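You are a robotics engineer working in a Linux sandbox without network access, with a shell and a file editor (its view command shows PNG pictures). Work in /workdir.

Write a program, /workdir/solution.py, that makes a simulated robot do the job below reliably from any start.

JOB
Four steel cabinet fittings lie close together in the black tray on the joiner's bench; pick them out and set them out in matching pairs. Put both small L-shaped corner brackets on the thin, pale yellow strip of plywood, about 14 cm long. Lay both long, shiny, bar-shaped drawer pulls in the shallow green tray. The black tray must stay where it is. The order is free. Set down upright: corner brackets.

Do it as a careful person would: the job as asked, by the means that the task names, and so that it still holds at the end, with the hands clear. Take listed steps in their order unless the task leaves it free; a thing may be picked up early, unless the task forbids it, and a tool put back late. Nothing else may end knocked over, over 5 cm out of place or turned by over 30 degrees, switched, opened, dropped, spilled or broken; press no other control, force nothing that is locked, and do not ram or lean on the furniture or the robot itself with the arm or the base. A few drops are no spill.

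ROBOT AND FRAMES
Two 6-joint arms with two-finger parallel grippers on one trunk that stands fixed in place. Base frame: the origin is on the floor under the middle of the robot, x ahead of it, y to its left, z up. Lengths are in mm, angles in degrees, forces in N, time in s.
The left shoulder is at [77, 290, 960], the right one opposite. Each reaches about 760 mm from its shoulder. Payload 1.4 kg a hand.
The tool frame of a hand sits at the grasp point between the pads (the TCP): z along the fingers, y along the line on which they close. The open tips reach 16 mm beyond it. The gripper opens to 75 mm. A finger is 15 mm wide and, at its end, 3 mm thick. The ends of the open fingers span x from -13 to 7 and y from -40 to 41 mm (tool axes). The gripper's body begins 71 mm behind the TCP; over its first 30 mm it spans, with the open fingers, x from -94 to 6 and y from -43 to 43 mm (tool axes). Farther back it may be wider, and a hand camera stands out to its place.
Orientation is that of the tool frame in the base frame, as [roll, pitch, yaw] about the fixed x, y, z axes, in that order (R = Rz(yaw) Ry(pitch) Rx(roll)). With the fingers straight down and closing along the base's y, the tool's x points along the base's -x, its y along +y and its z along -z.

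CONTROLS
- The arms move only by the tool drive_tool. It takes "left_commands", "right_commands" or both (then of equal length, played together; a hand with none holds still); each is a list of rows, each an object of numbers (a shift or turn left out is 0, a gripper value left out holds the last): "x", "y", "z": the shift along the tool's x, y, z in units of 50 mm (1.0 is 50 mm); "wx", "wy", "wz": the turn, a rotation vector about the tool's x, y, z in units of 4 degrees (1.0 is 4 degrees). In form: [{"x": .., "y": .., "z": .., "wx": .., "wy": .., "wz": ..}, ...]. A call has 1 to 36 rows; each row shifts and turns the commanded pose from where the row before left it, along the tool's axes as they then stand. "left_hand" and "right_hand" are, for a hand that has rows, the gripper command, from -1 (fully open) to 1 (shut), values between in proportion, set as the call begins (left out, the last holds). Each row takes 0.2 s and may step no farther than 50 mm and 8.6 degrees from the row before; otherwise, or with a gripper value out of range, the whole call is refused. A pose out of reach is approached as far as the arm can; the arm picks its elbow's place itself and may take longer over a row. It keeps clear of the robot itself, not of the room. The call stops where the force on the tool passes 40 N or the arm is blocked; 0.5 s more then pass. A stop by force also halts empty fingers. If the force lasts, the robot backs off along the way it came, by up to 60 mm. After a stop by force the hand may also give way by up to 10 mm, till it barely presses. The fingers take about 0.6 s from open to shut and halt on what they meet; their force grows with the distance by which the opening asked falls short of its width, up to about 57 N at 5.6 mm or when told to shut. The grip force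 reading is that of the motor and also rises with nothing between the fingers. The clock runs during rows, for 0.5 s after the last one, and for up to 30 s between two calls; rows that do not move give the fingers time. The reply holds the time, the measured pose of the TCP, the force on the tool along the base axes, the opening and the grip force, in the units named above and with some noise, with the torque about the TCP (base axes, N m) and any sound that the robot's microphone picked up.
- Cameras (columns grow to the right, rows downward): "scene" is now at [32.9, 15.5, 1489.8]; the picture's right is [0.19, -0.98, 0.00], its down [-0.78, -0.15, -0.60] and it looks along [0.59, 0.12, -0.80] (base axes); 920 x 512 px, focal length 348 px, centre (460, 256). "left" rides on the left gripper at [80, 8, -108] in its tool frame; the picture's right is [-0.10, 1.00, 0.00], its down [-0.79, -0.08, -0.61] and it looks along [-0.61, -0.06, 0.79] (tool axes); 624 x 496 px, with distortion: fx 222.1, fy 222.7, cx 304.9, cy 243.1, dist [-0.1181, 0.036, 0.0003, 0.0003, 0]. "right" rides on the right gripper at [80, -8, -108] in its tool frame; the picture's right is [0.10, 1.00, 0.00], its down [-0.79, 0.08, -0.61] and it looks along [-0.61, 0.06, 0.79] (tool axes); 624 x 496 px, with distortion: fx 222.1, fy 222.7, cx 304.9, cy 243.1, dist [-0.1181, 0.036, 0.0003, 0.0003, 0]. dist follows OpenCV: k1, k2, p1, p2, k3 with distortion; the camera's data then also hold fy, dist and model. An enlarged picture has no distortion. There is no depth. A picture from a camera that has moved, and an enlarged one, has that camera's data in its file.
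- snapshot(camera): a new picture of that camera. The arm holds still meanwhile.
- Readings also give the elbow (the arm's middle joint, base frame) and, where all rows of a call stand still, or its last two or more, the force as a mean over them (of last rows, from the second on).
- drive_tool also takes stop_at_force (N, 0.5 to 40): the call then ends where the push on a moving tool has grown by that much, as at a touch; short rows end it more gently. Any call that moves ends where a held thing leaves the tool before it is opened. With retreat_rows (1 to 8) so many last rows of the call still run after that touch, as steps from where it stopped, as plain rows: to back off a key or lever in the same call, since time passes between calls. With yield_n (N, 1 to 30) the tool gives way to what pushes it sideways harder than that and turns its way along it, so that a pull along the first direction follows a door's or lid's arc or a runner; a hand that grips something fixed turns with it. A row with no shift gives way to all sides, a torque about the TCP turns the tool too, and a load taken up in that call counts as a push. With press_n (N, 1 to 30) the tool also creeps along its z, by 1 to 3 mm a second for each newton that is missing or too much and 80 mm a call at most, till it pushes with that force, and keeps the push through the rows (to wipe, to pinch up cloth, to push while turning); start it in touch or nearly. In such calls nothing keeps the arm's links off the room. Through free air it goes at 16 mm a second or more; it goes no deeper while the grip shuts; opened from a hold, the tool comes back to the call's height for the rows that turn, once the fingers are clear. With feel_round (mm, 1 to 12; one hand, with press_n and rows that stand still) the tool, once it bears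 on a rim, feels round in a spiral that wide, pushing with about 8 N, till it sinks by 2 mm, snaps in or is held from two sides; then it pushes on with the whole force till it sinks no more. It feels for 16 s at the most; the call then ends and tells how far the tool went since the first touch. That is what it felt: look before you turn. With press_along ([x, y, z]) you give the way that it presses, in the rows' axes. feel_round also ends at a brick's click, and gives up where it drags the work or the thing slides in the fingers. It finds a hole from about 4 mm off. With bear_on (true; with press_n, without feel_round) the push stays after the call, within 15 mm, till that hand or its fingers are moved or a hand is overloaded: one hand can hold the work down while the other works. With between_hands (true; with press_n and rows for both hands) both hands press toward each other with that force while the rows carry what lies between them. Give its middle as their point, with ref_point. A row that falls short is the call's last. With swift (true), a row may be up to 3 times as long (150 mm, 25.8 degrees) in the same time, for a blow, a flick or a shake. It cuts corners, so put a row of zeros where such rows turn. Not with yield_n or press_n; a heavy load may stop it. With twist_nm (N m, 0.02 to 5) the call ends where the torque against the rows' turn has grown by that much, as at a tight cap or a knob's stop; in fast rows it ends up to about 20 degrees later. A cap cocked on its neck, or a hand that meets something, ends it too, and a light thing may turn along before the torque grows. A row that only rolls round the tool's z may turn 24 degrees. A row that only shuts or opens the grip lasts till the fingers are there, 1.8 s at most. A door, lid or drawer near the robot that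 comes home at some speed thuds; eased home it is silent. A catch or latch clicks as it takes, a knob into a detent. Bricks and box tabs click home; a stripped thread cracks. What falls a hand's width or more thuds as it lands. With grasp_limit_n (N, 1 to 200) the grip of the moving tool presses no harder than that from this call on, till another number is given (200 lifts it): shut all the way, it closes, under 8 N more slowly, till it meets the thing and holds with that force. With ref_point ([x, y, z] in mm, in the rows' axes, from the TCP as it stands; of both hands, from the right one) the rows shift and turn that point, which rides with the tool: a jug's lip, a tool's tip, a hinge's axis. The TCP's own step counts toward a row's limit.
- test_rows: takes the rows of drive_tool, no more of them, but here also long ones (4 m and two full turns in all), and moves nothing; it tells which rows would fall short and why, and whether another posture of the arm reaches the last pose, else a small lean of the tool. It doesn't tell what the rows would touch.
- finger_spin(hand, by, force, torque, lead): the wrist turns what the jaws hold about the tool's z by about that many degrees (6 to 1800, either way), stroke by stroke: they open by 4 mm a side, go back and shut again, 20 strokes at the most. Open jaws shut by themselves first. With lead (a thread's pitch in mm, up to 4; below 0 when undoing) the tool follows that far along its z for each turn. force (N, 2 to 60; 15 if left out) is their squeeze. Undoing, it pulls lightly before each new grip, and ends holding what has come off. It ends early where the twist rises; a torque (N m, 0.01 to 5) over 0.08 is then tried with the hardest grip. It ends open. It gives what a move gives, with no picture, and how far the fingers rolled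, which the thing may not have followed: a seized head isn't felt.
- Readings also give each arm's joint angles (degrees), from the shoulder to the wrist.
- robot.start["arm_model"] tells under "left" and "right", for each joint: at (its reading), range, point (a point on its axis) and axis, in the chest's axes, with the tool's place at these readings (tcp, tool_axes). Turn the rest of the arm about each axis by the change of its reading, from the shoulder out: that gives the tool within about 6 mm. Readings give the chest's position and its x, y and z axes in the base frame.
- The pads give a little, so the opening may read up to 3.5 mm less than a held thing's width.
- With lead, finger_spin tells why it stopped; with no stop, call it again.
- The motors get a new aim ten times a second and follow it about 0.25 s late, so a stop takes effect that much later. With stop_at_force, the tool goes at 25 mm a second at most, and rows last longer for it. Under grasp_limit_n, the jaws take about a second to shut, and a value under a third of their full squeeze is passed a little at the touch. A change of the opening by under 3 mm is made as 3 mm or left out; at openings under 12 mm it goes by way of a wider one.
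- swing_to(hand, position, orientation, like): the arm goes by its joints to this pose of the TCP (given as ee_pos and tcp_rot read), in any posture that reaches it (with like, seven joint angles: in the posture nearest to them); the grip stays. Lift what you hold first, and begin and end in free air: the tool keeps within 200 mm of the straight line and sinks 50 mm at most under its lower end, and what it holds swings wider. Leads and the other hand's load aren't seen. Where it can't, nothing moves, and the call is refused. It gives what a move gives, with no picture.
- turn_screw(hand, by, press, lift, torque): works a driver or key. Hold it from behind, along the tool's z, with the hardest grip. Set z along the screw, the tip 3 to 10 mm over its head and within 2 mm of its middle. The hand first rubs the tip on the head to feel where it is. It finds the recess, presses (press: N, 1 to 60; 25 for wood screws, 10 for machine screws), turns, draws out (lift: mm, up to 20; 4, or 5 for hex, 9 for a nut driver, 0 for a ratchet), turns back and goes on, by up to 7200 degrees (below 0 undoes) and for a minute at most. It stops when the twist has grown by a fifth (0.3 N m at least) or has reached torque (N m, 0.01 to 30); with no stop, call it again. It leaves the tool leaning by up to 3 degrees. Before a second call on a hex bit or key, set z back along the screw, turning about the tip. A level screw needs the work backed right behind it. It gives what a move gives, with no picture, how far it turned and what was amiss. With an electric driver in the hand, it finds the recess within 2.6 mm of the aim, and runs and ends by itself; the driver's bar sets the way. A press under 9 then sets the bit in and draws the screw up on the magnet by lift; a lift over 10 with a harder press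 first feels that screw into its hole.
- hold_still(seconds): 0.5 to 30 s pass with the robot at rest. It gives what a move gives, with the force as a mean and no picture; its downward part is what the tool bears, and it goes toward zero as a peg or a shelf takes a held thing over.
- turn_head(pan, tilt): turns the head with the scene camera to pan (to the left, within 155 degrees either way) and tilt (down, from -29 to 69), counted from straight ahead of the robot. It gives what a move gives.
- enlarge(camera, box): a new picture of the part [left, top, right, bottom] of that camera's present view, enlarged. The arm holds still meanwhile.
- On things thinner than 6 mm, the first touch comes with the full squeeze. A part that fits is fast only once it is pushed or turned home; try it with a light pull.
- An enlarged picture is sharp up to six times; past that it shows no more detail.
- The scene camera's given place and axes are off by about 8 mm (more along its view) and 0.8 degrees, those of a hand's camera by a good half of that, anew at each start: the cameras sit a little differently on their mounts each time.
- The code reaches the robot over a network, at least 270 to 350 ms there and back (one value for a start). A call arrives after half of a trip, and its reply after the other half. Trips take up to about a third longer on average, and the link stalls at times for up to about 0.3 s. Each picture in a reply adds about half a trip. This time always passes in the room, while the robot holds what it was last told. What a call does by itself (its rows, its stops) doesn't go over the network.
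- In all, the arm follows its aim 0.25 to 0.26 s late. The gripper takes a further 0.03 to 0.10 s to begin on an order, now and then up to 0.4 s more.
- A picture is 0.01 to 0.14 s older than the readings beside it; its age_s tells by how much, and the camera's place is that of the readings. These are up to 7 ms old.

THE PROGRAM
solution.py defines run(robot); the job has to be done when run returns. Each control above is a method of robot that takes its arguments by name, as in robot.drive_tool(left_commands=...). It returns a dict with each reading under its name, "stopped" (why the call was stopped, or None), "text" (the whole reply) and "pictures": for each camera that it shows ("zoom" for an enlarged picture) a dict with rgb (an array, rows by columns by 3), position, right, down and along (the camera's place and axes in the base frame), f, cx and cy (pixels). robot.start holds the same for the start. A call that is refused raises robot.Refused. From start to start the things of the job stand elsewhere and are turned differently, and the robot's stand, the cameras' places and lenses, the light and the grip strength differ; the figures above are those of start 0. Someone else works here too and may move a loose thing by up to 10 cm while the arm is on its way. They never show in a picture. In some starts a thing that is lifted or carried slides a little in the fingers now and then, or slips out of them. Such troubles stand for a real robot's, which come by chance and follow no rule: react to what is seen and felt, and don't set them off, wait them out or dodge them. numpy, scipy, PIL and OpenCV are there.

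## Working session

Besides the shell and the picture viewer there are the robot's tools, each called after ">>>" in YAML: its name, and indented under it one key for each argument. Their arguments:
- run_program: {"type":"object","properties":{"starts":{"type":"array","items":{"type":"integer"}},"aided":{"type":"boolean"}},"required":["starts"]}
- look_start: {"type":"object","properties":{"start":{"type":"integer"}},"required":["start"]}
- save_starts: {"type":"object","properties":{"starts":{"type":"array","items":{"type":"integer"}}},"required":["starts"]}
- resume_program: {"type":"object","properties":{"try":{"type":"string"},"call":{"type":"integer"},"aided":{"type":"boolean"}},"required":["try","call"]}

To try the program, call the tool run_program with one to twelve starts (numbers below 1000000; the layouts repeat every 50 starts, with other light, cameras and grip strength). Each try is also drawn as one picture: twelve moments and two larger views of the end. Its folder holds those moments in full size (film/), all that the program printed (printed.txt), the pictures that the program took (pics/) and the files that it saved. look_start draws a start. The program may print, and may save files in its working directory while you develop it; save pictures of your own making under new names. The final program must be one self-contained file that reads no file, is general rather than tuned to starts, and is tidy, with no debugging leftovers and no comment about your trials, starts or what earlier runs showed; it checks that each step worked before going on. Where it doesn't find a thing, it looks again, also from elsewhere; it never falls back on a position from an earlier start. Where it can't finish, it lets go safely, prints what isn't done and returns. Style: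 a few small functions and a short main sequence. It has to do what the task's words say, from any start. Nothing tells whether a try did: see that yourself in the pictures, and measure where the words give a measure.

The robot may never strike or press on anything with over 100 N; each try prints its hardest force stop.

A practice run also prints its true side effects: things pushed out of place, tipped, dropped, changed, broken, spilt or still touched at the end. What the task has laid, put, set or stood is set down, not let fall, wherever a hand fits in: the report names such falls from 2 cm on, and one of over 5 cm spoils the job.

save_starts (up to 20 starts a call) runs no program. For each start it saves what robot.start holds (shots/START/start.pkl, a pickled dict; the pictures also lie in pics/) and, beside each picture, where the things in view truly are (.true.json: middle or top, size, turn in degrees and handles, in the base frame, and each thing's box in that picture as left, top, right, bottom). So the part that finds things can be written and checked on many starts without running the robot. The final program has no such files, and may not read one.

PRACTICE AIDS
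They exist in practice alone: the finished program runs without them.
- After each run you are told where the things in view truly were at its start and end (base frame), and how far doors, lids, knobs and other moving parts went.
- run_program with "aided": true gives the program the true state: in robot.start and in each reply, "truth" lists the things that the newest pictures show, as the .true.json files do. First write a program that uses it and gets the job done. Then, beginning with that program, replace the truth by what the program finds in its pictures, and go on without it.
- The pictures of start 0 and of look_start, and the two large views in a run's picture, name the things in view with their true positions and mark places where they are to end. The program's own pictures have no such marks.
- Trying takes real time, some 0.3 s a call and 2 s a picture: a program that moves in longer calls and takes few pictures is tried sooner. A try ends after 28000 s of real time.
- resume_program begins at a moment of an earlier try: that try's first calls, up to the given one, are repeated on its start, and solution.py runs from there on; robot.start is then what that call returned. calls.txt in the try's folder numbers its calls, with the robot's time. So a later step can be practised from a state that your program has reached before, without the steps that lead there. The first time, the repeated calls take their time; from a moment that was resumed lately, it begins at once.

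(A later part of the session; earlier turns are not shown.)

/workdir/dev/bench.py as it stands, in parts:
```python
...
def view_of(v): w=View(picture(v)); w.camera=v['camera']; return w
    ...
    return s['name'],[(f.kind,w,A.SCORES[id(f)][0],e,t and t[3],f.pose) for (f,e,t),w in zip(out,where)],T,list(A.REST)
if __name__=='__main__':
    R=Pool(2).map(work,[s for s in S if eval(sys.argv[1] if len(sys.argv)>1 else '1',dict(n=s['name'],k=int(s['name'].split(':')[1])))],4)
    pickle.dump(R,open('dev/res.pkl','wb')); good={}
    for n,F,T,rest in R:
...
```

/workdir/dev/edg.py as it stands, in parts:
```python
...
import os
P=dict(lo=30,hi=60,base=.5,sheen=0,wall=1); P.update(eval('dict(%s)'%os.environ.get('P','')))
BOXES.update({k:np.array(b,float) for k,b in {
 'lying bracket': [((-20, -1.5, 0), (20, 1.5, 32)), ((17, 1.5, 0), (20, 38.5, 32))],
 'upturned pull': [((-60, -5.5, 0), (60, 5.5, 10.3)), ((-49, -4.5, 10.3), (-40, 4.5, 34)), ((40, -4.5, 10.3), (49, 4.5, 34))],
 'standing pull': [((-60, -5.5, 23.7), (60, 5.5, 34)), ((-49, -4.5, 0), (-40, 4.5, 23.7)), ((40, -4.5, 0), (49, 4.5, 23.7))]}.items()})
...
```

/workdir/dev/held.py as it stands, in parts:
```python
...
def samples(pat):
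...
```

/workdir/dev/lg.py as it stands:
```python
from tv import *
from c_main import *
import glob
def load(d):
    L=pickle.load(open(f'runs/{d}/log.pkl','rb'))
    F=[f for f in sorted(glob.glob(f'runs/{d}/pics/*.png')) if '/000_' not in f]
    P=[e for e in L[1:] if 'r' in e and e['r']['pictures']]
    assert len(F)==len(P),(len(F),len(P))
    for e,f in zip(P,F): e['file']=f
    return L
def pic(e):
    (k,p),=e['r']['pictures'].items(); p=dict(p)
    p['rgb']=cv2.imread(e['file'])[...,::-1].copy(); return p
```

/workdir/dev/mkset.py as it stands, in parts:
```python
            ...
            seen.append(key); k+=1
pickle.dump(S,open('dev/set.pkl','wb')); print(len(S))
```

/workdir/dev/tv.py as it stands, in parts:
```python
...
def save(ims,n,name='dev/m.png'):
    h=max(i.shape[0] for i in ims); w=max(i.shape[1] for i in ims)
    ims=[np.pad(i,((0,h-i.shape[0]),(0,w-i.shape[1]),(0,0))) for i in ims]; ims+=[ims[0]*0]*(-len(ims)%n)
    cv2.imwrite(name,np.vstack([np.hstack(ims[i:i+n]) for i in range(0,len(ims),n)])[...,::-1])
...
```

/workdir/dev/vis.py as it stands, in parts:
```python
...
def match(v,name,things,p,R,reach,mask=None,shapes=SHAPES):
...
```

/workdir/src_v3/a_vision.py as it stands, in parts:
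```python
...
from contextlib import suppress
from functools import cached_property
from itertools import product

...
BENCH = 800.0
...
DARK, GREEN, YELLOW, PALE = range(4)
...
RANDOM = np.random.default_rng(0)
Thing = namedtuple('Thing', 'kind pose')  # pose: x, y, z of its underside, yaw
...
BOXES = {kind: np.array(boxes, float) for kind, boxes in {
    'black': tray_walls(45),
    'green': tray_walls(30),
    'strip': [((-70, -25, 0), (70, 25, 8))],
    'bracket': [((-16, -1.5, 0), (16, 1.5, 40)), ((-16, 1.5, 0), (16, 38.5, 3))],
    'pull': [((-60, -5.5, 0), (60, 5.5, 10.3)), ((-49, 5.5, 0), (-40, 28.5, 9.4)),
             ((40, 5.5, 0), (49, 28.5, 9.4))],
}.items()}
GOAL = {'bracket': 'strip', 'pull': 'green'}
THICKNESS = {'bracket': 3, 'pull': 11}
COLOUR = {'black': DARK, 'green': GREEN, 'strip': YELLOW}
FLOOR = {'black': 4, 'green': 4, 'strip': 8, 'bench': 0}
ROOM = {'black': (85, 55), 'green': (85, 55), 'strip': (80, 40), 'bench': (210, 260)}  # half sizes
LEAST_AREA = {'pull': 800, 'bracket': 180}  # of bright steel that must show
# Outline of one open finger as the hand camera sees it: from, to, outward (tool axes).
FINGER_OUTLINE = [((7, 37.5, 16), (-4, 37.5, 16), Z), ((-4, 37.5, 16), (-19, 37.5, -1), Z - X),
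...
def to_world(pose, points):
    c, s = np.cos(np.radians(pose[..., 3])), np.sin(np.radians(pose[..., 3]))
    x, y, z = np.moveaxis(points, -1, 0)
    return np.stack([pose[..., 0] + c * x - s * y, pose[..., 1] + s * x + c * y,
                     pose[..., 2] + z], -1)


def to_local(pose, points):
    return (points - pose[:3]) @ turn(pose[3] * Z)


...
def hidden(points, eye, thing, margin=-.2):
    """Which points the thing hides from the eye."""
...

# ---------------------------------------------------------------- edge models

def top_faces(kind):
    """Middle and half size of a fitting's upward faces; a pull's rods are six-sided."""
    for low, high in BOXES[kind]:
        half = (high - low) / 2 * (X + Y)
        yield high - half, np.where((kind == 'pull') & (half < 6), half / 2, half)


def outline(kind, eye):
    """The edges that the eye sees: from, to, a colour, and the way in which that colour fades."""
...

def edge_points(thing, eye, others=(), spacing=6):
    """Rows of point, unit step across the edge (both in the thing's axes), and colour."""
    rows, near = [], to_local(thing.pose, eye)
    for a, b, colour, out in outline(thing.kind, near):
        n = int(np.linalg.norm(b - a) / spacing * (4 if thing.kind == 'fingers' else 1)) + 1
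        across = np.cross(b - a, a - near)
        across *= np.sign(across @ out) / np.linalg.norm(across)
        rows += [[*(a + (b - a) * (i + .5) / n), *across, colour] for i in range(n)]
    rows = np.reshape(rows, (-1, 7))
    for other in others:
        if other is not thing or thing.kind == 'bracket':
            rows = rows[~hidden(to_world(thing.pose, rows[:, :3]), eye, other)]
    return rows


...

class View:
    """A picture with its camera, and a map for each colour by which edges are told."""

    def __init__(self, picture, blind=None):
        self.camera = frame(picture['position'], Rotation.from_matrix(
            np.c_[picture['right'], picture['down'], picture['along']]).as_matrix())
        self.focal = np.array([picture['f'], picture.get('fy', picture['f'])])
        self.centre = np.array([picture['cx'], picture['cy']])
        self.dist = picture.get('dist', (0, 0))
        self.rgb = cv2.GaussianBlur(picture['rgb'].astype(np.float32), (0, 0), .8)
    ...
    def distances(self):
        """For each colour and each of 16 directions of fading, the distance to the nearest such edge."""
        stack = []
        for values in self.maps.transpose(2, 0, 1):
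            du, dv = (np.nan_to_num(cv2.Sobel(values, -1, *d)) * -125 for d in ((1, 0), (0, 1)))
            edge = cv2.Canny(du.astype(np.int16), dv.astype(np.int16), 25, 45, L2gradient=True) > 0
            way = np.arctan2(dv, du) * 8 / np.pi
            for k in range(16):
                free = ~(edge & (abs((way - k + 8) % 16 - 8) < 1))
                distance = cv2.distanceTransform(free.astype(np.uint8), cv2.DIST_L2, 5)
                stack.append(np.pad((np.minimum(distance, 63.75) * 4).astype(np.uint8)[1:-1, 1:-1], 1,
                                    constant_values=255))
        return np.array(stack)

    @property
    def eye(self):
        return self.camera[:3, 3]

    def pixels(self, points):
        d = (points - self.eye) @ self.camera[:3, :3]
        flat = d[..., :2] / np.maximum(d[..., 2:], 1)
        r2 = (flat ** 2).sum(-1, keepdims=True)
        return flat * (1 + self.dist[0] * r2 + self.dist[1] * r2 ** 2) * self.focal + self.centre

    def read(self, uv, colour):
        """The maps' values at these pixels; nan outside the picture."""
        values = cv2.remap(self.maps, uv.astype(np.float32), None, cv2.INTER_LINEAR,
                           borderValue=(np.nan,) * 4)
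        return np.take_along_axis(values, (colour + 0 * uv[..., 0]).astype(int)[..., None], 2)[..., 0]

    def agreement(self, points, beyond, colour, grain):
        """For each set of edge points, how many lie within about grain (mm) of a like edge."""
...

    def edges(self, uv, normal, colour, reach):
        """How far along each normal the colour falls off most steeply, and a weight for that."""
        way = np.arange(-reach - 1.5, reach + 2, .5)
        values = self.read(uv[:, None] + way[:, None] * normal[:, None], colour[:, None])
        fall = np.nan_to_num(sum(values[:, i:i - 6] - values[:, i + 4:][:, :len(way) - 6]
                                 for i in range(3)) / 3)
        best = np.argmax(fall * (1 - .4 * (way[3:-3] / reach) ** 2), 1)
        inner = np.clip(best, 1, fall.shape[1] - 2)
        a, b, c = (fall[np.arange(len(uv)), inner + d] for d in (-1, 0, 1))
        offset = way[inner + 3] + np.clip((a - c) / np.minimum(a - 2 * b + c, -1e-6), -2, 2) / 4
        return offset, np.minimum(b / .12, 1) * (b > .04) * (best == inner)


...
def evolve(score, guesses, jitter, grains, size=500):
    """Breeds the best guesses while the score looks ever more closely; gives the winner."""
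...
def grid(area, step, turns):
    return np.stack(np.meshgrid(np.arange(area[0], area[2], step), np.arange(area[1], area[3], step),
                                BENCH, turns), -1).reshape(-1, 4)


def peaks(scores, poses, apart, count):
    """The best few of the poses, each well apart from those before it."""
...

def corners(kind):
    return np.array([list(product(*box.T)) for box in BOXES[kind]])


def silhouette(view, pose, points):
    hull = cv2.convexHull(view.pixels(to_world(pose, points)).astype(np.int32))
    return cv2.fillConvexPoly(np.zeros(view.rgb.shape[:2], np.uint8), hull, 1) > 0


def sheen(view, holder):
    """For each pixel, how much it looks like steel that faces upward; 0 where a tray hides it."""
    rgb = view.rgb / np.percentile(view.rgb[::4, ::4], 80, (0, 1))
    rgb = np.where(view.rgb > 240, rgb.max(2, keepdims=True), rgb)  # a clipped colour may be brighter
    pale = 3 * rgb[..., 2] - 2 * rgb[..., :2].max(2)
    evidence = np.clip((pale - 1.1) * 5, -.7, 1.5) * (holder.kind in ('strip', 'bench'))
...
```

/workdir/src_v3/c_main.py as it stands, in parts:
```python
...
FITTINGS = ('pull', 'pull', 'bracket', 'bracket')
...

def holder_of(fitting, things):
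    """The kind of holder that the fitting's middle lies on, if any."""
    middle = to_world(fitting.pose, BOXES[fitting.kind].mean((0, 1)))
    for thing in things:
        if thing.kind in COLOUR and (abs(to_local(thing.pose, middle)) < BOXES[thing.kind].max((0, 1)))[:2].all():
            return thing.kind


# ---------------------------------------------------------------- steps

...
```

View /workdir/dev/m.png

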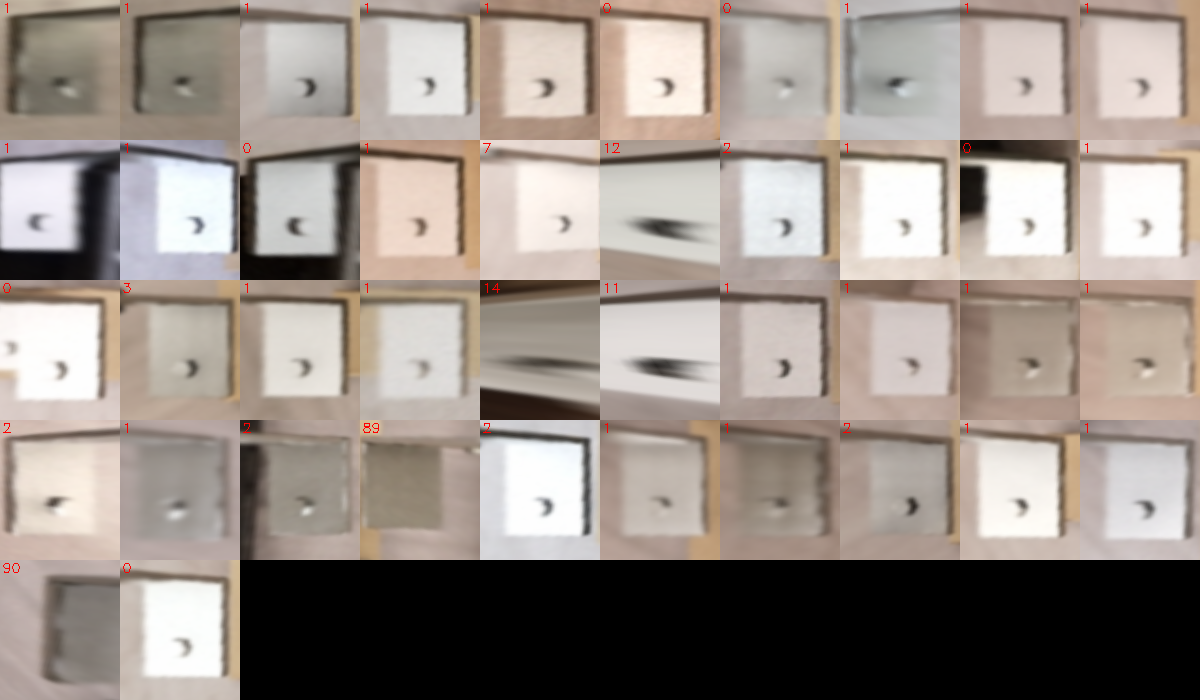

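View /workdir/dev/n.png

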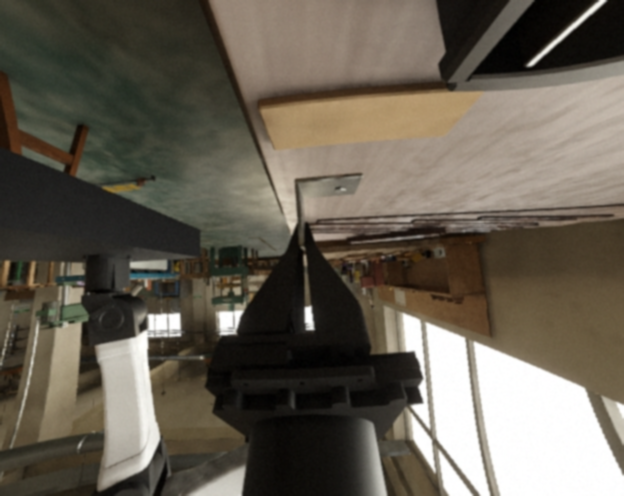

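```bash
cd /workdir && cat > dev/held2.py <<'E'
from held import *
def mark(v):
    x,y=np.mgrid[-8:8.5:.5,17:37:.5]
    g=v.read(v.pixels(np.dstack([x,y,3+0*x])),np.array(DARK))
    return (g[:,10:-10]-np.maximum(g[:,:-20],g[:,20:])).max()
R=[(round(float(mark(v)),3),t and round(t['tilt']),d[:3]+d[9:]) for d,v,t,hold in samples('01[2-4]*')]
print(sorted(R,key=lambda r:r[0])[:14],len(R),np.median([r[0] for r in R]))
E
python3 dev/held2.py
```

```text
[(0.029, 89, '01455372'), (0.056, 90, '014882168'), (0.092, 7, '013778820'), (0.173, 1, '013733439'), (0.336, 0, '013684704'), (0.336, 1, '014489240'), (0.35, 2, '01455372'), (0.367, 1, '014119705'), (0.386, 1, '014681499'), (0.457, 1, '014681499'), (0.46, 1, '012155536'), (0.491, 0, '014945662'), (0.493, 1, '013968127'), (0.508, 1, '012155536')] 57 0.67
```

```bash
cd /workdir && cat dev/tv.py && python3 - <<'E'
import re
s=open('src/a_vision.py').read()
s=s.replace("""    'bracket': [((-16, -1.5, 0), (16, 1.5, 40)), ((-16, 1.5, 0), (16, 38.5, 3))],
    'pull': [((-60, -5.5, 0), (60, 5.5, 10.3)), ((-49, 5.5, 0), (-40, 28.5, 9.4)),
             ((40, 5.5, 0), (49, 28.5, 9.4))],
}.items()}
""","""    'bracket': [((-16, -1.5, 0), (16, 1.5, 40)), ((-16, 1.5, 0), (16, 38.5, 3))],
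    'lying bracket': [((-20, -1.5, 0), (20, 1.5, 32)), ((17, 1.5, 0), (20, 38.5, 32))],
    'pull': [((-60, -5.5, 0), (60, 5.5, 10.3)),
             ((-49, 5.5, 0), (-40, 28.5, 9.4)), ((40, 5.5, 0), (49, 28.5, 9.4))],
    'upturned pull': [((-60, -5.5, 0), (60, 5.5, 10.3)),
                      ((-49, -4.5, 10.3), (-40, 4.5, 34)), ((40, -4.5, 10.3), (49, 4.5, 34))],
}.items()}
BOXES['tipped bracket'] = BOXES['bracket']  # stands on the leg without the screw
SORT = {kind: kind.split()[-1] for kind in BOXES if kind not in ('black', 'green', 'strip')}
""")
s=s.replace("np.where((kind == 'pull') & (half < 6)","np.where((SORT[kind] == 'pull') & (half < 6)")
s=s.replace("if other is not thing or thing.kind == 'bracket':","if other is not thing or SORT.get(thing.kind) == 'bracket':")
s=s.replace("def edge_points(thing, eye, others=(), spacing=6):","def edge_points(thing, eye, others=(), spacing=6, edges=outline):").replace("for a, b, colour, out in outline(thing.kind, near):","for a, b, colour, out in edges(thing.kind, near):")
a=s.index("        stack = []\n"); b=s.index("    @property\n    def eye")
s=s[:a]+"""        return np.vstack([edge_distances(*np.nan_to_num(slopes(values) * 125), 25, 45)
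                          for values in self.maps.transpose(2, 0, 1)])

"""+s[b:]
s=s.replace('''class View:
''','''def slopes(values):
    return -np.array([cv2.Sobel(values, -1, *way) for way in ((1, 0), (0, 1))])


def edge_distances(du, dv, weak, strong, heeded=True):
    """For each of 16 ways of fading, the distance to the nearest such edge in quarter pixels."""
    edge = cv2.Canny(du.astype(np.int16), dv.astype(np.int16), weak, strong, L2gradient=True) > 0
    way, stack = np.arctan2(dv, du) * 8 / np.pi, []
    for k in range(16):
        free = ~(edge & heeded & (abs((way - k + 8) % 16 - 8) < 1))
        distance = cv2.distanceTransform(free.astype(np.uint8), cv2.DIST_L2, 5)[1:-1, 1:-1]
        stack.append(np.pad(np.minimum(distance * 4, 255).astype(np.uint8), 1, constant_values=255))
    return np.array(stack)


class View:
''')
s=s.replace("from itertools import product","from itertools import combinations, product")
open('src/a_vision.py','w').write(s)
E
cat > dev/ol.py <<'E'
# outline detector, second form
from bench import *
import os, copy
P=dict(lo=30,hi=60,base=.5,post=2,g=.5,count=8,pad=1); P.update(eval('dict(%s)'%os.environ.get('P','')))
def contours(kind, eye):
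    for i, box in enumerate(BOXES[kind]):
        middle, half = box.mean(0), (box[1] - box[0]) / 2
        if SORT[kind] == 'pull':
            along = half * (half == half.max())
            across = np.cross(along, middle - eye)
            across *= half.min() / np.linalg.norm(across)
            ring = middle + [along + across, along - across, -along - across, -along + across]
            edges = list(zip(ring, np.roll(ring, 1, 0))) * (P['post'] if i else 1)
        else:
            edges = [(a, b) for a, b in combinations(corners(kind)[i], 2) if (a != b).sum() == 1 and abs(a - b).max() > 9]
        yield from ((a, b, 0, np.cross(b - a, a - eye)) for a, b in edges)
def sketch(view, things):
    du, dv = slopes(view.rgb); k = (du ** 2 + dv ** 2).argmax(2)[..., None]
    du, dv = (np.take_along_axis(d, k, 2)[..., 0] for d in (du, dv))
    heeded = np.pad(np.ones(np.subtract(du.shape, 16), bool), 8)
    for t in things:
        for box in corners(t.kind) if t.kind != 'strip' else ():
            if t.kind in COLOUR: box = np.maximum(box, (-99, -99, box[:, 2].max() - 2))
            heeded &= ~silhouette(view, t.pose, box + P['pad']*np.sign(box - box.mean(0)))
    stack = edge_distances(du, dv, P['lo'], P['hi'], heeded)
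    v = copy.copy(view); v.distances = np.minimum(stack, np.roll(stack, 8, 0)); return v
def scorer_of(view, things):
    def scorer(fitting, spacing):
        rows = edge_points(fitting, view.eye, [fitting] + (things if spacing < 10 else []), spacing, contours)
        def score(poses, grain):
            sides = (to_world(poses[:, None], rows[:, :3] + d * rows[:, 3:6]) for d in (0, 1))
            return (view.agreement(*sides, rows[:, 6], grain + P['g']) - P['base'] * len(rows)) * spacing
        score.total=len(rows)*spacing
        return score
    return scorer
def cands(scorer, kind, area, things):
    def polished(pose):
        pose = pose * (1, 1, 0, 1) + (0, 0, BENCH + FLOOR[holder_of(Thing(kind, pose), things) or 'bench'], 0)
        for scatter, grains in ((3, (3, 2, 2)), (1, (1, .7, .5))):
            pose = evolve(scorer(Thing(kind, pose), 4), pose + RANDOM.normal(size=(200, 4)) * scatter * (1, 1, 0, 1.5), np.array([.3, .3, 0, .3]), grains, 200)
        s=scorer(Thing(kind, pose), 2); return s(pose[None], .7)[0], Thing(kind, pose), s.total
    grids = [grid(area, 4, yaw) + [0, 0, 4, 0] for yaw in range(0, 360, 10)]
    scores = [scorer(Thing(kind, g.mean(0)), 12)(g, 2.5) for g in grids]
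    return list(map(polished, peaks(np.hstack(scores), np.vstack(grids), 10, P['count'])))
RES={r[0]:r for r in pickle.load(open('dev/res.pkl','rb'))}
KINDS={'bracket':('bracket','lying bracket'),'pull':('pull','upturned pull')}
def work(a):
    s,sort=a
    holders=[Thing(*v['holder']) for v in s['views']]; V=[view_of(v) for v in s['views']]
    n,F,T,rest=RES[s['name']]; known=[Thing(f[0],f[5]) for f in F if f[3]<6 and (f[0]!=sort or sort=='pull' and f[2]>700)]
    truth=[t for t in s['truth'] if t[0]==sort and not any(k.kind==sort and np.linalg.norm(middle(k)-t[1])<6 for k in known)]; C=[]
    for v,h in zip(V,holders):
        sc=scorer_of(sketch(v,holders+known),holders+known)
        for kind in KINDS[sort]:
            for c,t,tot in cands(sc,kind,np.r_[h.pose[:2]-(125,135),h.pose[:2]+(125,135)],holders):
                E=[np.linalg.norm(middle(t)-u[1]) for u in truth]+[999]; j=int(np.argmin(E))
                C.append(dict(score=c,kind=kind,pose=t.pose,total=tot,view=h.kind,on=holder_of(t,holders),err=E[j],which=j))
    return n,sort,truth,[holder_of(Thing('strip',np.r_[u[1],0]),holders) for u in truth],C
if __name__=='__main__':
    t0=time.time(); names=open('dev/names.txt').read().split()
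    jobs=[(s,sort) for i,s in enumerate(S) for sort in KINDS if eval(sys.argv[1],dict(i=i,n=s['name'],k=int(s['name'].split(':')[1]),hard=s['name'][4:] in names,sort=sort))]
    R=Pool(2).map(work,jobs,1); pickle.dump(R,open('dev/ol.pkl','wb')); print(len(R),round(time.time()-t0),'s')
E
cat > dev/ols.py <<'E'
import pickle,numpy as np,sys
R=pickle.load(open('dev/ol.pkl','rb')); good={}; false={}
for n,sort,truth,on,C in R:
    C.sort(key=lambda c:-c['score'])
    for j,(t,o) in enumerate(zip(truth,on)):
        c=[c for c in C if c['which']==j and c['err']<25]
        if c and c[0]['err']<5: good.setdefault((c[0]['kind'],o,int(t[3]>45)),[]).append(c[0]['score'])
        else: print(n,sort,o,'tilt',round(t[3]),'best near',c and (c[0]['kind'],round(c[0]['score']),round(c[0]['err'])),'right',[round(d['score']) for d in c if d['err']<5][:1])
    for key in {(c['kind'],c['on']) for c in C}:
        f=[c for c in C if (c['kind'],c['on'])==key and c['err']>(30 if sort=='bracket' else 50)]
        if f: false.setdefault(key,[]).append((round(f[0]['score']),n[4:]))
for k,a in sorted(good.items(),key=str): print('good',k,len(a),np.sort(a)[:8].round().astype(int),round(np.median(a)))
for k,a in sorted(false.items(),key=str): a.sort(reverse=True); print('false',k,len(a),a[:3],[x[0] for x in a[3:8]])
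E
timeout 570 python3 dev/ol.py "hard or i%8==0" && python3 dev/ols.py
```

```text
import sys,pickle,time; sys.path[:0]=['src','dev']
from a_vision import *
np.set_printoptions(precision=2,suppress=True,linewidth=200)
NAMES={'screw tray':'black','kit tray':'green','plywood shim':'strip','corner bracket':'bracket','steel drawer pull':'pull'}
def true_things(tr):
    out=[]
    for t in tr:
        k=NAMES.get(t['name'])
        if not k: continue
        c=np.array(t.get('centre',t.get('top')),float); yaw=t['yaw']
        if k in COLOUR:
            if not any(o.kind==k for o in out): out.append(Thing(k,np.array([c[0],c[1],800,yaw])))
        elif k=='pull': out.append(Thing(k,np.r_[c+turn(yaw*Z)@[0,-11.5,-5.5],yaw]))
        else: out.append(Thing(k,np.r_[c+turn(yaw*Z)@[-18.5,0,-20],yaw-90]))
    return out
def draw(pic,view,things,z=1):
    im=cv2.resize(pic['rgb'],None,fx=z,fy=z,interpolation=cv2.INTER_CUBIC)
    def dots(W,col):
        for u in view.pixels(W):
            if abs(u).max()<2000: cv2.circle(im,tuple(np.round((u+.5)*z-.5).astype(int).tolist()),1,col,-1)
    for t in things:
        if t.kind in COLOUR or t.kind=='fingers': dots(to_world(t.pose,edge_points(t,view.eye,[o for o in things if o.kind in COLOUR])[:,:3]),(0,255,255))
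        else:
            for lo,hi in BOXES[t.kind]:
                c=np.array([[lo[0],lo[1],hi[2]],[hi[0],lo[1],hi[2]],hi,[lo[0],hi[1],hi[2]]])
                cv2.polylines(im,[np.round((view.pixels(to_world(t.pose,c))+.5)*z-.5).astype(np.int32)],True,(255,0,0),1)
    return im
def save(ims,n,name='dev/m.png'):
    h=max(i.shape[0] for i in ims); w=max(i.shape[1] for i in ims)
    ims=[np.pad(i,((0,h-i.shape[0]),(0,w-i.shape[1]),(0,0))) for i in ims]; ims+=[ims[0]*0]*(-len(ims)%n)
    cv2.imwrite(name,np.vstack([np.hstack(ims[i:i+n]) for i in range(0,len(ims),n)])[...,::-1])
def rv(R): return Rotation.from_matrix(R[:3,:3]).as_rotvec(degrees=True)
88 428 s
012_155536:4 pull None tilt 141 best near ('pull', 32, 9) right []
012_264109:4 pull None tilt 178 best near ('pull', 111, 9) right [97]
012_348820:2 bracket black tilt 0 best near ('bracket', 19, 12) right []
012_348820:2 pull black tilt 178 best near ('upturned pull', 50, 9) right [39]
012_348820:2 pull black tilt 2 best near ('pull', 110, 11) right [46]
013_268853:2 bracket black tilt 0 best near ('bracket', 86, 23) right []
013_654159:0 bracket black tilt 0 best near ('bracket', 58, 22) right []
013_778820:1 bracket black tilt 0 best near ('bracket', -18, 24) right []
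013_989230:0 bracket black tilt 0 best near ('bracket', 59, 21) right []
014_489240:3 pull None tilt 178 best near ('pull', 78, 10) right []
014_55372:2 bracket black tilt 0 best near ('bracket', -3, 10) right []
014_55372:2 pull black tilt 113 best near ('pull', 10, 14) right [-14]
014_55372:4 pull black tilt 90 best near ('upturned pull', 112, 5) right [109]
014_55372:6 pull green tilt 90 best near ('upturned pull', 84, 13) right []
014_681499:2 bracket black tilt 0 best near [] right []
014_945662:3 bracket strip tilt 144 best near ('bracket', -14, 24) right []
014_945662:4 bracket strip tilt 144 best near ('bracket', -16, 25) right []
014_990181:1 bracket black tilt 0 best near [] right []
good ('bracket', 'black', 0) 20 [-61 -59  11  19  22  30  42  45] 61
good ('bracket', 'strip', 0) 43 [105 105 111 112 114 118 122 122] 136
good ('bracket', 'strip', 1) 1 [148] 148
good ('bracket', None, 0) 5 [112 121 122 122 139] 122
good ('bracket', None, 1) 7 [150 155 160 162 169 175 177] 162
good ('lying bracket', None, 1) 2 [131 135] 133
false ('bracket', 'black') 40 [(67, '268853:2'), (36, '348820:2'), (34, '990181:1')] [24, 14, 13, 13, 12]
false ('bracket', 'green') 42 [(34, '55372:6'), (-1, '778820:7'), (-2, '570031:4')] [-13, -19, -19, -22, -23]
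false ('bracket', 'strip') 37 [(56, '990181:2'), (54, '262150:6'), (50, '264109:4')] [49, 48, 41, 38, 38]
false ('bracket', None) 41 [(64, '617702:3'), (58, '55372:4'), (54, '264109:4')] [35, 33, 32, 29, 28]
false ('lying bracket', 'black') 40 [(49, '348820:2'), (44, '733439:1'), (35, '883388:2')] [33, 30, 30, 30, 25]
false ('lying bracket', 'green') 41 [(49, '55372:6'), (-10, '902743:4'), (-20, '570031:4')] [-24, -25, -26, -27, -28]
false ('lying bracket', 'strip') 34 [(66, '684704:3'), (60, '55372:6'), (58, '55372:4')] [46, 36, 27, 23, 20]
false ('lying bracket', None) 42 [(68, '264109:4'), (47, '733439:1'), (44, '733439:1')] [34, 33, 33, 31, 29]
false ('pull', 'black') 34 [(23, '268853:2'), (19, '883388:2'), (19, '119705:2')] [3, 3, 2, 2, -2]
false ('pull', 'green') 41 [(85, '776839:4'), (68, '684704:3'), (52, '262150:2')] [50, 46, 42, 25, 16]
false ('pull', 'strip') 43 [(100, '945662:4'), (98, '264109:4'), (58, '990181:2')] [54, 51, 29, 28, 16]
false ('pull', None) 42 [(12, '776839:4'), (11, '778820:7'), (11, '778820:1')] [9, 8, 5, 4, 4]
false ('upturned pull', 'black') 17 [(41, '989230:0'), (40, '814651:3'), (39, '268853:2')] [38, 38, 30, 28, 26]
false ('upturned pull', 'green') 39 [(13, '262150:6'), (12, '165470:5'), (10, '654159:0')] [6, 4, 2, 0, -3]
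false ('upturned pull', 'strip') 21 [(23, '489240:3'), (18, '55372:6'), (9, '55372:2')] [7, 6, -1, -11, -16]
false ('upturned pull', None) 37 [(50, '990181:2'), (35, '990181:1'), (32, '990181:7')] [19, 17, 13, 10, 5]/workdir/src/a_vision.py:169: RuntimeWarning: overflow encountered in multiply
  stack.append(np.pad(np.minimum(distance * 4, 255).astype(np.uint8), 1, constant_values=255))
```

```bash
cd /workdir && sed -i 's/np.minimum(distance \* 4, 255).astype(np.uint8)/(np.minimum(distance, 63.75) * 4).astype(np.uint8)/' src/a_vision.py && cat > dev/olv.py <<'E'
from ol import *
R=pickle.load(open('dev/ol.pkl','rb')); ims=[]
for a in sys.argv[1:]:
    name,sort=a.split('/')
    n,sort,truth,on,C=next(r for r in R if r[0][4:]==name and r[1]==sort); s=next(s for s in S if s['name']==n)
    c=max(C,key=lambda c:c['score']); v=view_of(next(v for v in s['views'] if v['holder'][0]==c['view'])); t=Thing(c['kind'],c['pose'])
    im=v.rgb.astype(np.uint8).copy(); raw=im.copy(); im[sketch(v,[]).distances.min(0)==0]=(0,0,255)
    for u in v.pixels(to_world(t.pose,edge_points(t,v.eye,[t],2,contours)[:,:3])): cv2.circle(im,tuple(u.round().astype(int).tolist()),1,(255,0,0),-1)
    for u in truth: cv2.circle(im,tuple(v.pixels(u[1]).round().astype(int).tolist()),3,(0,255,0),-1)
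    u=v.pixels(middle(t)).astype(int); x,y=np.clip(u-160,0,[600,192]); ims+=[raw[y:y+320,x:x+320],im[y:y+320,x:x+320]]
    print(n,c['kind'],round(c['score']),c['total'],round(c['err']),[(np.round(u[1]-middle(t)),u[2],u[3]) for u in truth],t.pose[3].round())
save(ims,4)
E
python3 dev/olv.py 155536:4/pull 264109:4/pull 489240:3/pull 55372:4/pull 55372:6/pull 348820:2/pull
```

```text
012_155536:4 pull 32 306 9 [(array([4., 4., 8.]), -11.0, 141)] 170.0
012_264109:4 pull 111 352 9 [(array([ 2.,  9., -0.]), 1.0, 178)] 2.0
014_489240:3 pull 78 428 10 [(array([10.,  0., -0.]), -5.0, 178)] 175.0
014_55372:4 upturned pull 112 496 5 [(array([ 5., -1.,  0.]), -15.0, 90)] 164.0
014_55372:6 upturned pull 84 524 13 [(array([ 1., -1., 13.]), 0.0, 90)] 182.0
012_348820:2 pull 110 540 11 [(array([-6., -1., 11.]), -6.0, 178), (array([-5., 10., -0.]), 0.0, 2)] 175.0
```

View /workdir/dev/m.png

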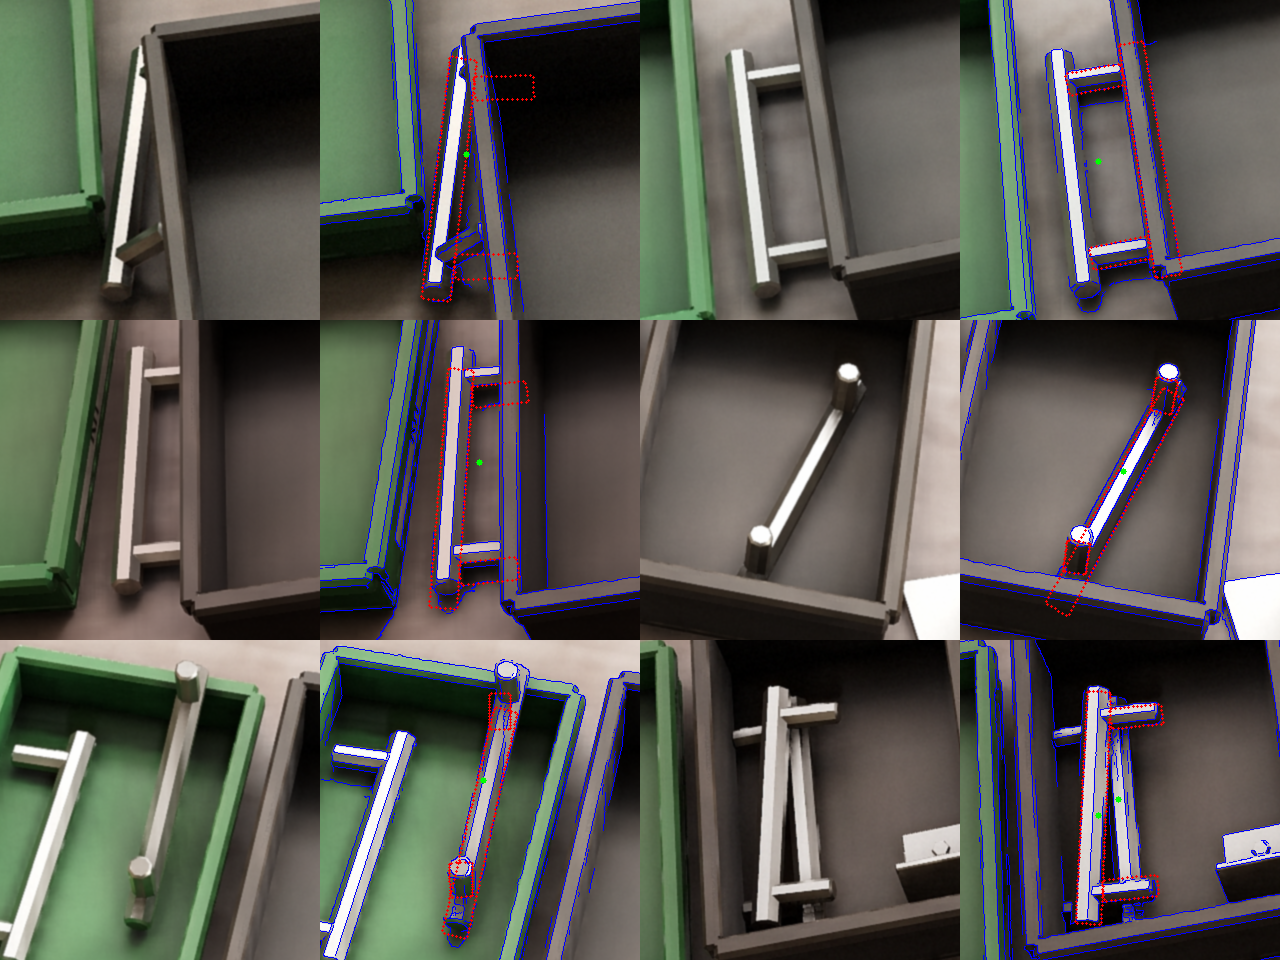

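```bash
cd /workdir && python3 - <<'E'
s=open('src/a_vision.py').read()
a=s.index("def corners(kind):")
s=s[:a]+'''# ---------------------------------------------------------------- finding the fittings

def silhouette(view, pose, points):
    hull = cv2.convexHull(view.pixels(to_world(pose, points)).astype(np.int32))
    return cv2.fillConvexPoly(np.zeros(view.rgb.shape[:2], np.uint8), hull, 1) > 0


def covered(view, things):
    """The pixels taken up by these fittings and by the top edges of these holders."""
    mask = np.zeros(view.rgb.shape[:2], bool)
    for thing in things:
        for box in corners(thing.kind) if thing.kind != 'strip' else ():
            if thing.kind in HOLDERS:
                box[:, 2] = box[:, 2].clip(box[:, 2].max() - 1)
            mask |= silhouette(view, thing.pose, box + 1.5 * np.sign(box - box.mean(0)))
    return mask


def search(scorer, kind, grids, holders):
    """The likeliest fittings of that kind, each with its score. Each grid's poses share a yaw."""
    def polished(pose):
        floor = BENCH + FLOOR[holder_of(Thing(kind, pose), holders)]
        pose = np.r_[pose[:2], floor, pose[3]]
        for scatter, grains in ((3, (3, 2, 2)), (1, (1, .7, .5))):
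            guesses = pose + RANDOM.normal(size=(200, 4)) * scatter * (1, 1, 0, 1.5)
            pose = evolve(scorer(Thing(kind, pose)), guesses, (.3, .3, 0, .3), grains, 200)
        return scorer(Thing(kind, pose))(pose[None], .7)[0], Thing(kind, pose)

    scores = [scorer(Thing(kind, poses.mean(0)), rough=True)(poses, 3) for poses in grids]
    return list(map(polished, peaks(np.hstack(scores), np.vstack(grids), 10, 10)))


def poses_on(holder, kind):
    """Grids of poses in which a fitting of that kind fits on the holder."""
    x, y = (80, 40) if holder.kind == 'strip' else (85, 55)
    for yaw in range(0, 360, 10):
        poses = grid((-x, -y, x, y), 4, yaw)
        reach = abs(to_world(poses[:, None], corners(kind).reshape(-1, 3))[..., :2])
        poses = poses[(reach < (x, y)).all((1, 2))]
        if len(poses):
            points = poses[:, :3] * (X + Y) + FLOOR[holder.kind] * Z
            yield np.c_[to_world(holder.pose, points), poses[:, 3] + holder.pose[3]]


def sheen(view, holder):
    """How much each pixel looks like steel that faces upward; 0 where a tray hides its floor."""
    rgb = view.rgb / np.percentile(view.rgb[::4, ::4], 80, (0, 1))
    rgb = np.where(view.rgb > 240, rgb.max(2, keepdims=True), rgb)  # a clipped colour is brighter
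    pale, strip = 3 * rgb[..., 2] - 2 * rgb[..., :2].max(2), holder.kind == 'strip'
    x, y, z = BOXES[holder.kind].max((0, 1)) - (X + Y) * (2 if strip else 8)
    mouth = silhouette(view, holder.pose, np.array(list(product((-x, x), (-y, y), (z,)))))
    floor = max(np.percentile(pale[mouth], 50 if strip else 70) + .2, .7)
    outside = np.clip((pale - 1.1) * 5, -.7, 1.5) * strip
    return np.where(mouth, np.clip((pale - floor) * 3, -1, 1.5), outside).astype(np.float32)


def sheen_scorer(view, evidence):
    """Scores a fitting by the evidence on its upward faces."""
    maps = evidence, cv2.dilate(evidence, np.ones((9, 9)))

    def scorer(fitting, rough=False):
        rows = []
        for middle, half in top_faces(fitting.kind):
            counts = (half[:2] // (2 if rough else 1) + 1).astype(int)
            rows += [(*(middle + half * (u, v, 0)), 4 * half[0] * half[1] / counts.prod())
                     for u, v in product(*((2 * np.arange(n) + 1) / n - 1 for n in counts))]
        rows = np.array(rows)
        rows = rows[~hidden(to_world(fitting.pose, rows[:, :3]), view.eye, fitting)]

        def score(poses, grain):
            uv = view.pixels(to_world(poses[:, None], rows[:, :3])).astype(np.float32)
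            return cv2.remap(maps[grain > 2], uv, None, cv2.INTER_LINEAR) @ rows[:, 3]
        return score
    return scorer


def explain(view, evidence, holder, known, sorts):
    """The fittings of these sorts that together explain most of the evidence, and their score."""
    if not sorts:
        return 0, []
    scorer = sheen_scorer(view, np.where(covered(view, known), np.float32(-.4), evidence))
    found = [(score, fitting) for kind, least in LEAST_SHEEN[holder.kind].items()
             if SORT[kind] == sorts[0]
             for score, fitting in search(scorer, kind, list(poses_on(holder, kind)), [holder])
             if score > least]
    if not found:
        return explain(view, evidence, holder, known, [sort for sort in sorts if sort != sorts[0]])
    options, most = [], max(score for score, _ in found)
    for score, fitting in found:
        if score >= most * (.9 if sorts.count('pull') == 2 else 1):
            more, others = explain(view, evidence, holder, known + [fitting], sorts[1:])
            options.append((score + more, [fitting] + others))
            SCORES[id(fitting)] = score, fitting  # DEV
    return max(options, key=lambda option: option[0])


def find_fittings(view, holder, known, sorts):
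    """Those fittings of these sorts that shine on the holder, besides the known ones."""
    return explain(view, sheen(view, holder), holder, known, sorts)[1]


def outline_scorer(view, things):
    """Scores a fitting by how much of its outline lies on edges that the things don't explain."""
    slope = slopes(view.rgb)
    du, dv = np.take_along_axis(slope, (slope ** 2).sum(0).argmax(2)[None, ..., None], 3)[..., 0]
    inside = np.pad(np.ones(np.subtract(du.shape, 16), bool), 8)
    stack, plain = edge_distances(du, dv, 30, 60, inside & ~covered(view, things)), copy(view)
    plain.distances = np.minimum(stack, np.roll(stack, 8, 0))

    def scorer(fitting, rough=False):
        spacing, others = (12, []) if rough else (3, things)
        rows = edge_points(fitting, view.eye, [fitting] + others, spacing, contours)
        return lambda poses, grain: (plain.match(poses, rows, grain + .5) - len(rows) / 2) * spacing
    return scorer


def find_stray(view, middle, things, sort):
    """The likeliest fitting of that sort near the middle, besides the known things, and its score."""
    scorer, area = outline_scorer(view, things), np.r_[middle - (125, 135), middle + (125, 135)]
    grids = [grid(area, 4, yaw) + (0, 0, 4, 0) for yaw in range(0, 360, 10)]
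    return max((found for kind in LEAST_SHEEN['black'] if SORT[kind] == sort
                for found in search(scorer, kind, grids, things)), key=lambda found: found[0])
SCORES, REST = {}, []  # DEV
'''
s=s.replace("from functools import cached_property","from copy import copy\nfrom functools import cached_property")
s=s.replace("""FLOOR = {'black': 4, 'green': 4, 'strip': 8, 'bench': 0}
ROOM = {'black': (85, 55), 'green': (85, 55), 'strip': (80, 40), 'bench': (210, 260)}  # half sizes
LEAST_AREA = {'pull': 800, 'bracket': 180}  # of bright steel that must show
""","""FLOOR = {'black': 4, 'green': 4, 'strip': 8, None: 0}
HOLDERS = ('green', 'black', 'strip')
# What is sought on each holder by its sheen, and how much of that must show (mm squared).
LEAST_SHEEN = {'green': {'pull': 600, 'upturned pull': 450}, 'strip': {'bracket': 450},
               'black': {'pull': 400, 'upturned pull': 450, 'bracket': 90, 'lying bracket': 200}}
""")
s=s.replace('''# ---------------------------------------------------------------- edge models
''','''def corners(kind):
    return np.array([list(product(*box.T)) for box in BOXES[kind]])


def holder_of(fitting, things):
    """The kind of holder that the fitting's middle lies on, if any."""
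    middle = to_world(fitting.pose, BOXES[fitting.kind].mean((0, 1)))
    for kind, pose in things:
        if kind in HOLDERS and (abs(to_local(pose, middle)) < BOXES[kind].max((0, 1)))[:2].all():
            return kind


# ---------------------------------------------------------------- edge models
''')
s=s.replace('''def edge_points(''','''def contours(kind, eye):
    """Like outline, but all of a fitting's edges, whatever their colour. A pull's posts count double."""
    for i, box in enumerate(corners(kind)):
        edges = [(a, b) for a, b in combinations(box, 2) if (a != b).sum() == 1 and abs(a - b).max() > 9]
        if SORT[kind] == 'pull':
            middle, half = box.mean(0), np.ptp(box, axis=0) / 2
            along = half * (half == half.max())
            across = np.cross(along, middle - eye)
            across *= half.min() / np.linalg.norm(across)
            ring = middle + [along + across, along - across, -along - across, across - along]
            edges = list(zip(ring, np.roll(ring, 1, 0))) * (2 if i else 1)
        yield from ((a, b, 0, np.cross(b - a, a - eye)) for a, b in edges)


def edge_points(''',1)
s=s.replace('''    def edges(self, uv''','''    def match(self, poses, rows, grain):
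        """The agreement of a thing's edge points, for each of these poses of it."""
        sides = (to_world(poses[:, None], rows[:, :3] + d * rows[:, 3:6]) for d in (0, 1))
        return self.agreement(*sides, rows[:, 6], grain)

    def edges(self, uv''')
s=s.replace('''
        def score(poses, grain):
            sides = (to_world(poses[:, None], edges[:, :3] + d * edges[:, 3:6]) for d in (0, 1))
            return view.agreement(*sides, edges[:, 6], grain)

        pose = evolve(score, pose + RANDOM.normal(size=(1000, 4)) * [7, 7, 0, 5],
                      np.array([.3, .3, 0, .2]), (4, 3, 2.5, 2, 2))
        return score(pose[None], 2)[0], Thing(kind, pose)
''','''        guesses = pose + RANDOM.normal(size=(1000, 4)) * (7, 7, 0, 5)
        pose = evolve(lambda poses, grain: view.match(poses, edges, grain), guesses,
                      (.3, .3, 0, .2), (4, 3, 2.5, 2, 2))
        return view.match(pose[None], edges, 2)[0], Thing(kind, pose)
''')
open('src/a_vision.py','w').write(s)
m=open('src/c_main.py').read()
a=m.index("def holder_of("); b=m.index("# ---------------------------------------------------------------- steps")
open('src/c_main.py','w').write(m[:a]+m[b:])
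E
cp dev/res.pkl dev/res_old.pkl
cat > dev/bench.py <<'E'
from lg import *
import a_vision as A
from multiprocessing import Pool
S=pickle.load(open('dev/set.pkl','rb'))
def picture(v): p=dict(v['pic']); p['rgb']=cv2.imread(v['file'])[...,::-1].copy(); return p
def view_of(v): w=View(picture(v)); w.camera=v['camera']; return w
def middle(f): c=BOXES[f.kind]; return to_world(f.pose,(c.min((0,1))+c.max((0,1)))/2)
def judge(s,F):
    """found vs true"""
    T=list(s['truth']); out=[]
    for f in F:
        c=[t for t in T if t[0]==f.kind.split()[-1]]
        t=min(c,key=lambda t:np.linalg.norm(t[1]-middle(f))) if c else None
        e=np.linalg.norm(t[1]-middle(f)) if t else 99
        if e<25: T=[u for u in T if u is not t]
        out.append((f,e,t))
    return out,T
def work(s):
    wanted=list(FITTINGS); F=[]; where=[]; V=[view_of(v) for v in s['views']]; H=[Thing(*v['holder']) for v in s['views']]; rest=[]
    for v,h in zip(V,H):
        for f in A.find_fittings(v,h,F,wanted): wanted.remove(SORT[f.kind]); F.append(f); where.append(h.kind)
    for sort in wanted:
        sc,f=max((find_stray(v,h.pose[:2],H+F,sort) for v,h in zip(V,H)),key=lambda c:c[0])
        if sc>85: F.append(f); where.append('stray'); A.SCORES[id(f)]=sc,f
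        else: rest.append((f.kind,round(sc)))
    out,T=judge(s,F)
    return s['name'],[(f.kind,w,A.SCORES[id(f)][0],e,t and t[3],f.pose) for (f,e,t),w in zip(out,where)],T,rest
def report(R):
    good={}
    for n,F,T,rest in R:
        for k,w,a,e,t,_ in F:
            if e<6: good.setdefault((k,w),[]).append(a)
        bad=['%s/%s a%.0f e%.0f t%s'%(k,w,a,e,t) for k,w,a,e,t,_ in F if e>=6 or ' ' in k]; miss=['MISS %s %s t%d'%(t[0][:3],t[1].round().astype(int).tolist(),t[3]) for t in T]
        if bad or miss: print(n[4:],*bad,*miss,*rest)
    for k,a in good.items(): print(k,len(a),np.sort(a)[:8].round(),np.median(a).round())
if __name__=='__main__':
    t0=time.time(); names=open('dev/names.txt').read().split()
    R=Pool(2).map(work,[s for i,s in enumerate(S) if eval(sys.argv[1] if len(sys.argv)>1 else '1',dict(i=i,hard=s['name'][4:] in names,n=s['name'],k=int(s['name'].split(':')[1])))],1)
    pickle.dump(R,open('dev/res.pkl','wb')); report(R); print(len(R),round(time.time()-t0),'s')
E
timeout 575 python3 dev/bench.py "hard or k==0"
```

```text
155536:0 MISS bra [547, -52, 824] t0 ('bracket', 39)
155536:4 MISS pul [639, 38, 813] t141 ('pull', 46)
264109:4 pull/stray a115 e9 t178
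348820:2 pull/black a1157 e11 t2 upturned pull/black a450 e7 t178
262150:2 lying bracket/stray a138 e1 t90
489240:3 MISS pul [559, 155, 805] t178 ('pull', 71)
55372:2 upturned pull/black a509 e6 t113
55372:4 upturned pull/black a591 e3 t90
55372:6 MISS pul [528, 127, 834] t90 ('upturned pull', 83)
814651:0 MISS bra [499, -41, 824] t0 ('bracket', 66)
945662:3 MISS bra [526, -70, 806] t144 ('lying bracket', 18)
('pull', 'black') 76 [ 769.  792.  797.  799.  817.  844.  869. 1017.] 1141.0
('bracket', 'black') 70 [159. 160. 177. 182. 229. 231. 242. 260.] 465.0
('pull', 'green') 20 [1183. 1184. 1189. 1192. 1200. 1201. 1218. 1218.] 1222.0
('bracket', 'strip') 17 [ 598.  762.  785.  819.  821.  892.  940. 1154.] 1170.0
('bracket', 'stray') 13 [115. 125. 125. 131. 143. 151. 153. 155.] 153.0
('lying bracket', 'stray') 1 [138.] 138.0
('upturned pull', 'black') 1 [591.] 591.0
52 401 s
```

```bash
cd /workdir && cat > dev/dim.py <<'E'
from bench import *
old={r[0]:r for r in pickle.load(open('dev/res_old.pkl','rb'))}; ims=[]
for s in S:
    if s['name'][4:] in sys.argv[1:]:
        d=next(v for v in s['views'] if v['holder'][0]=='black'); v=view_of(d); h=Thing(*d['holder'])
        print(s['name'],[(f[0],f[1],round(f[2])) for f in old[s['name']][1] if f[1]=='black'])
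        u=v.pixels(h.pose[:3]+[0,0,20]).astype(int); x=max(u[0]-190,0)
        ev=((sheen(v,h)+1)*100).astype(np.uint8)
        ims+=[cv2.resize(i[:,x:x+380],None,fx=.8,fy=.8) for i in (v.rgb.astype(np.uint8),np.dstack([ev]*3))]
save(ims,4)
E
python3 dev/dim.py 155536:0 155536:1 814651:0 814651:2
```

```text
012_155536:0 [('pull', 'black', 1138), ('pull', 'black', 1059), ('bracket', 'black', 331)]
012_155536:1 [('pull', 'black', 1141), ('bracket', 'black', 462), ('bracket', 'black', 164)]
014_814651:0 [('pull', 'black', 1125), ('pull', 'black', 1154), ('bracket', 'black', 472)]
014_814651:2 [('pull', 'black', 1158), ('bracket', 'black', 621)]
```

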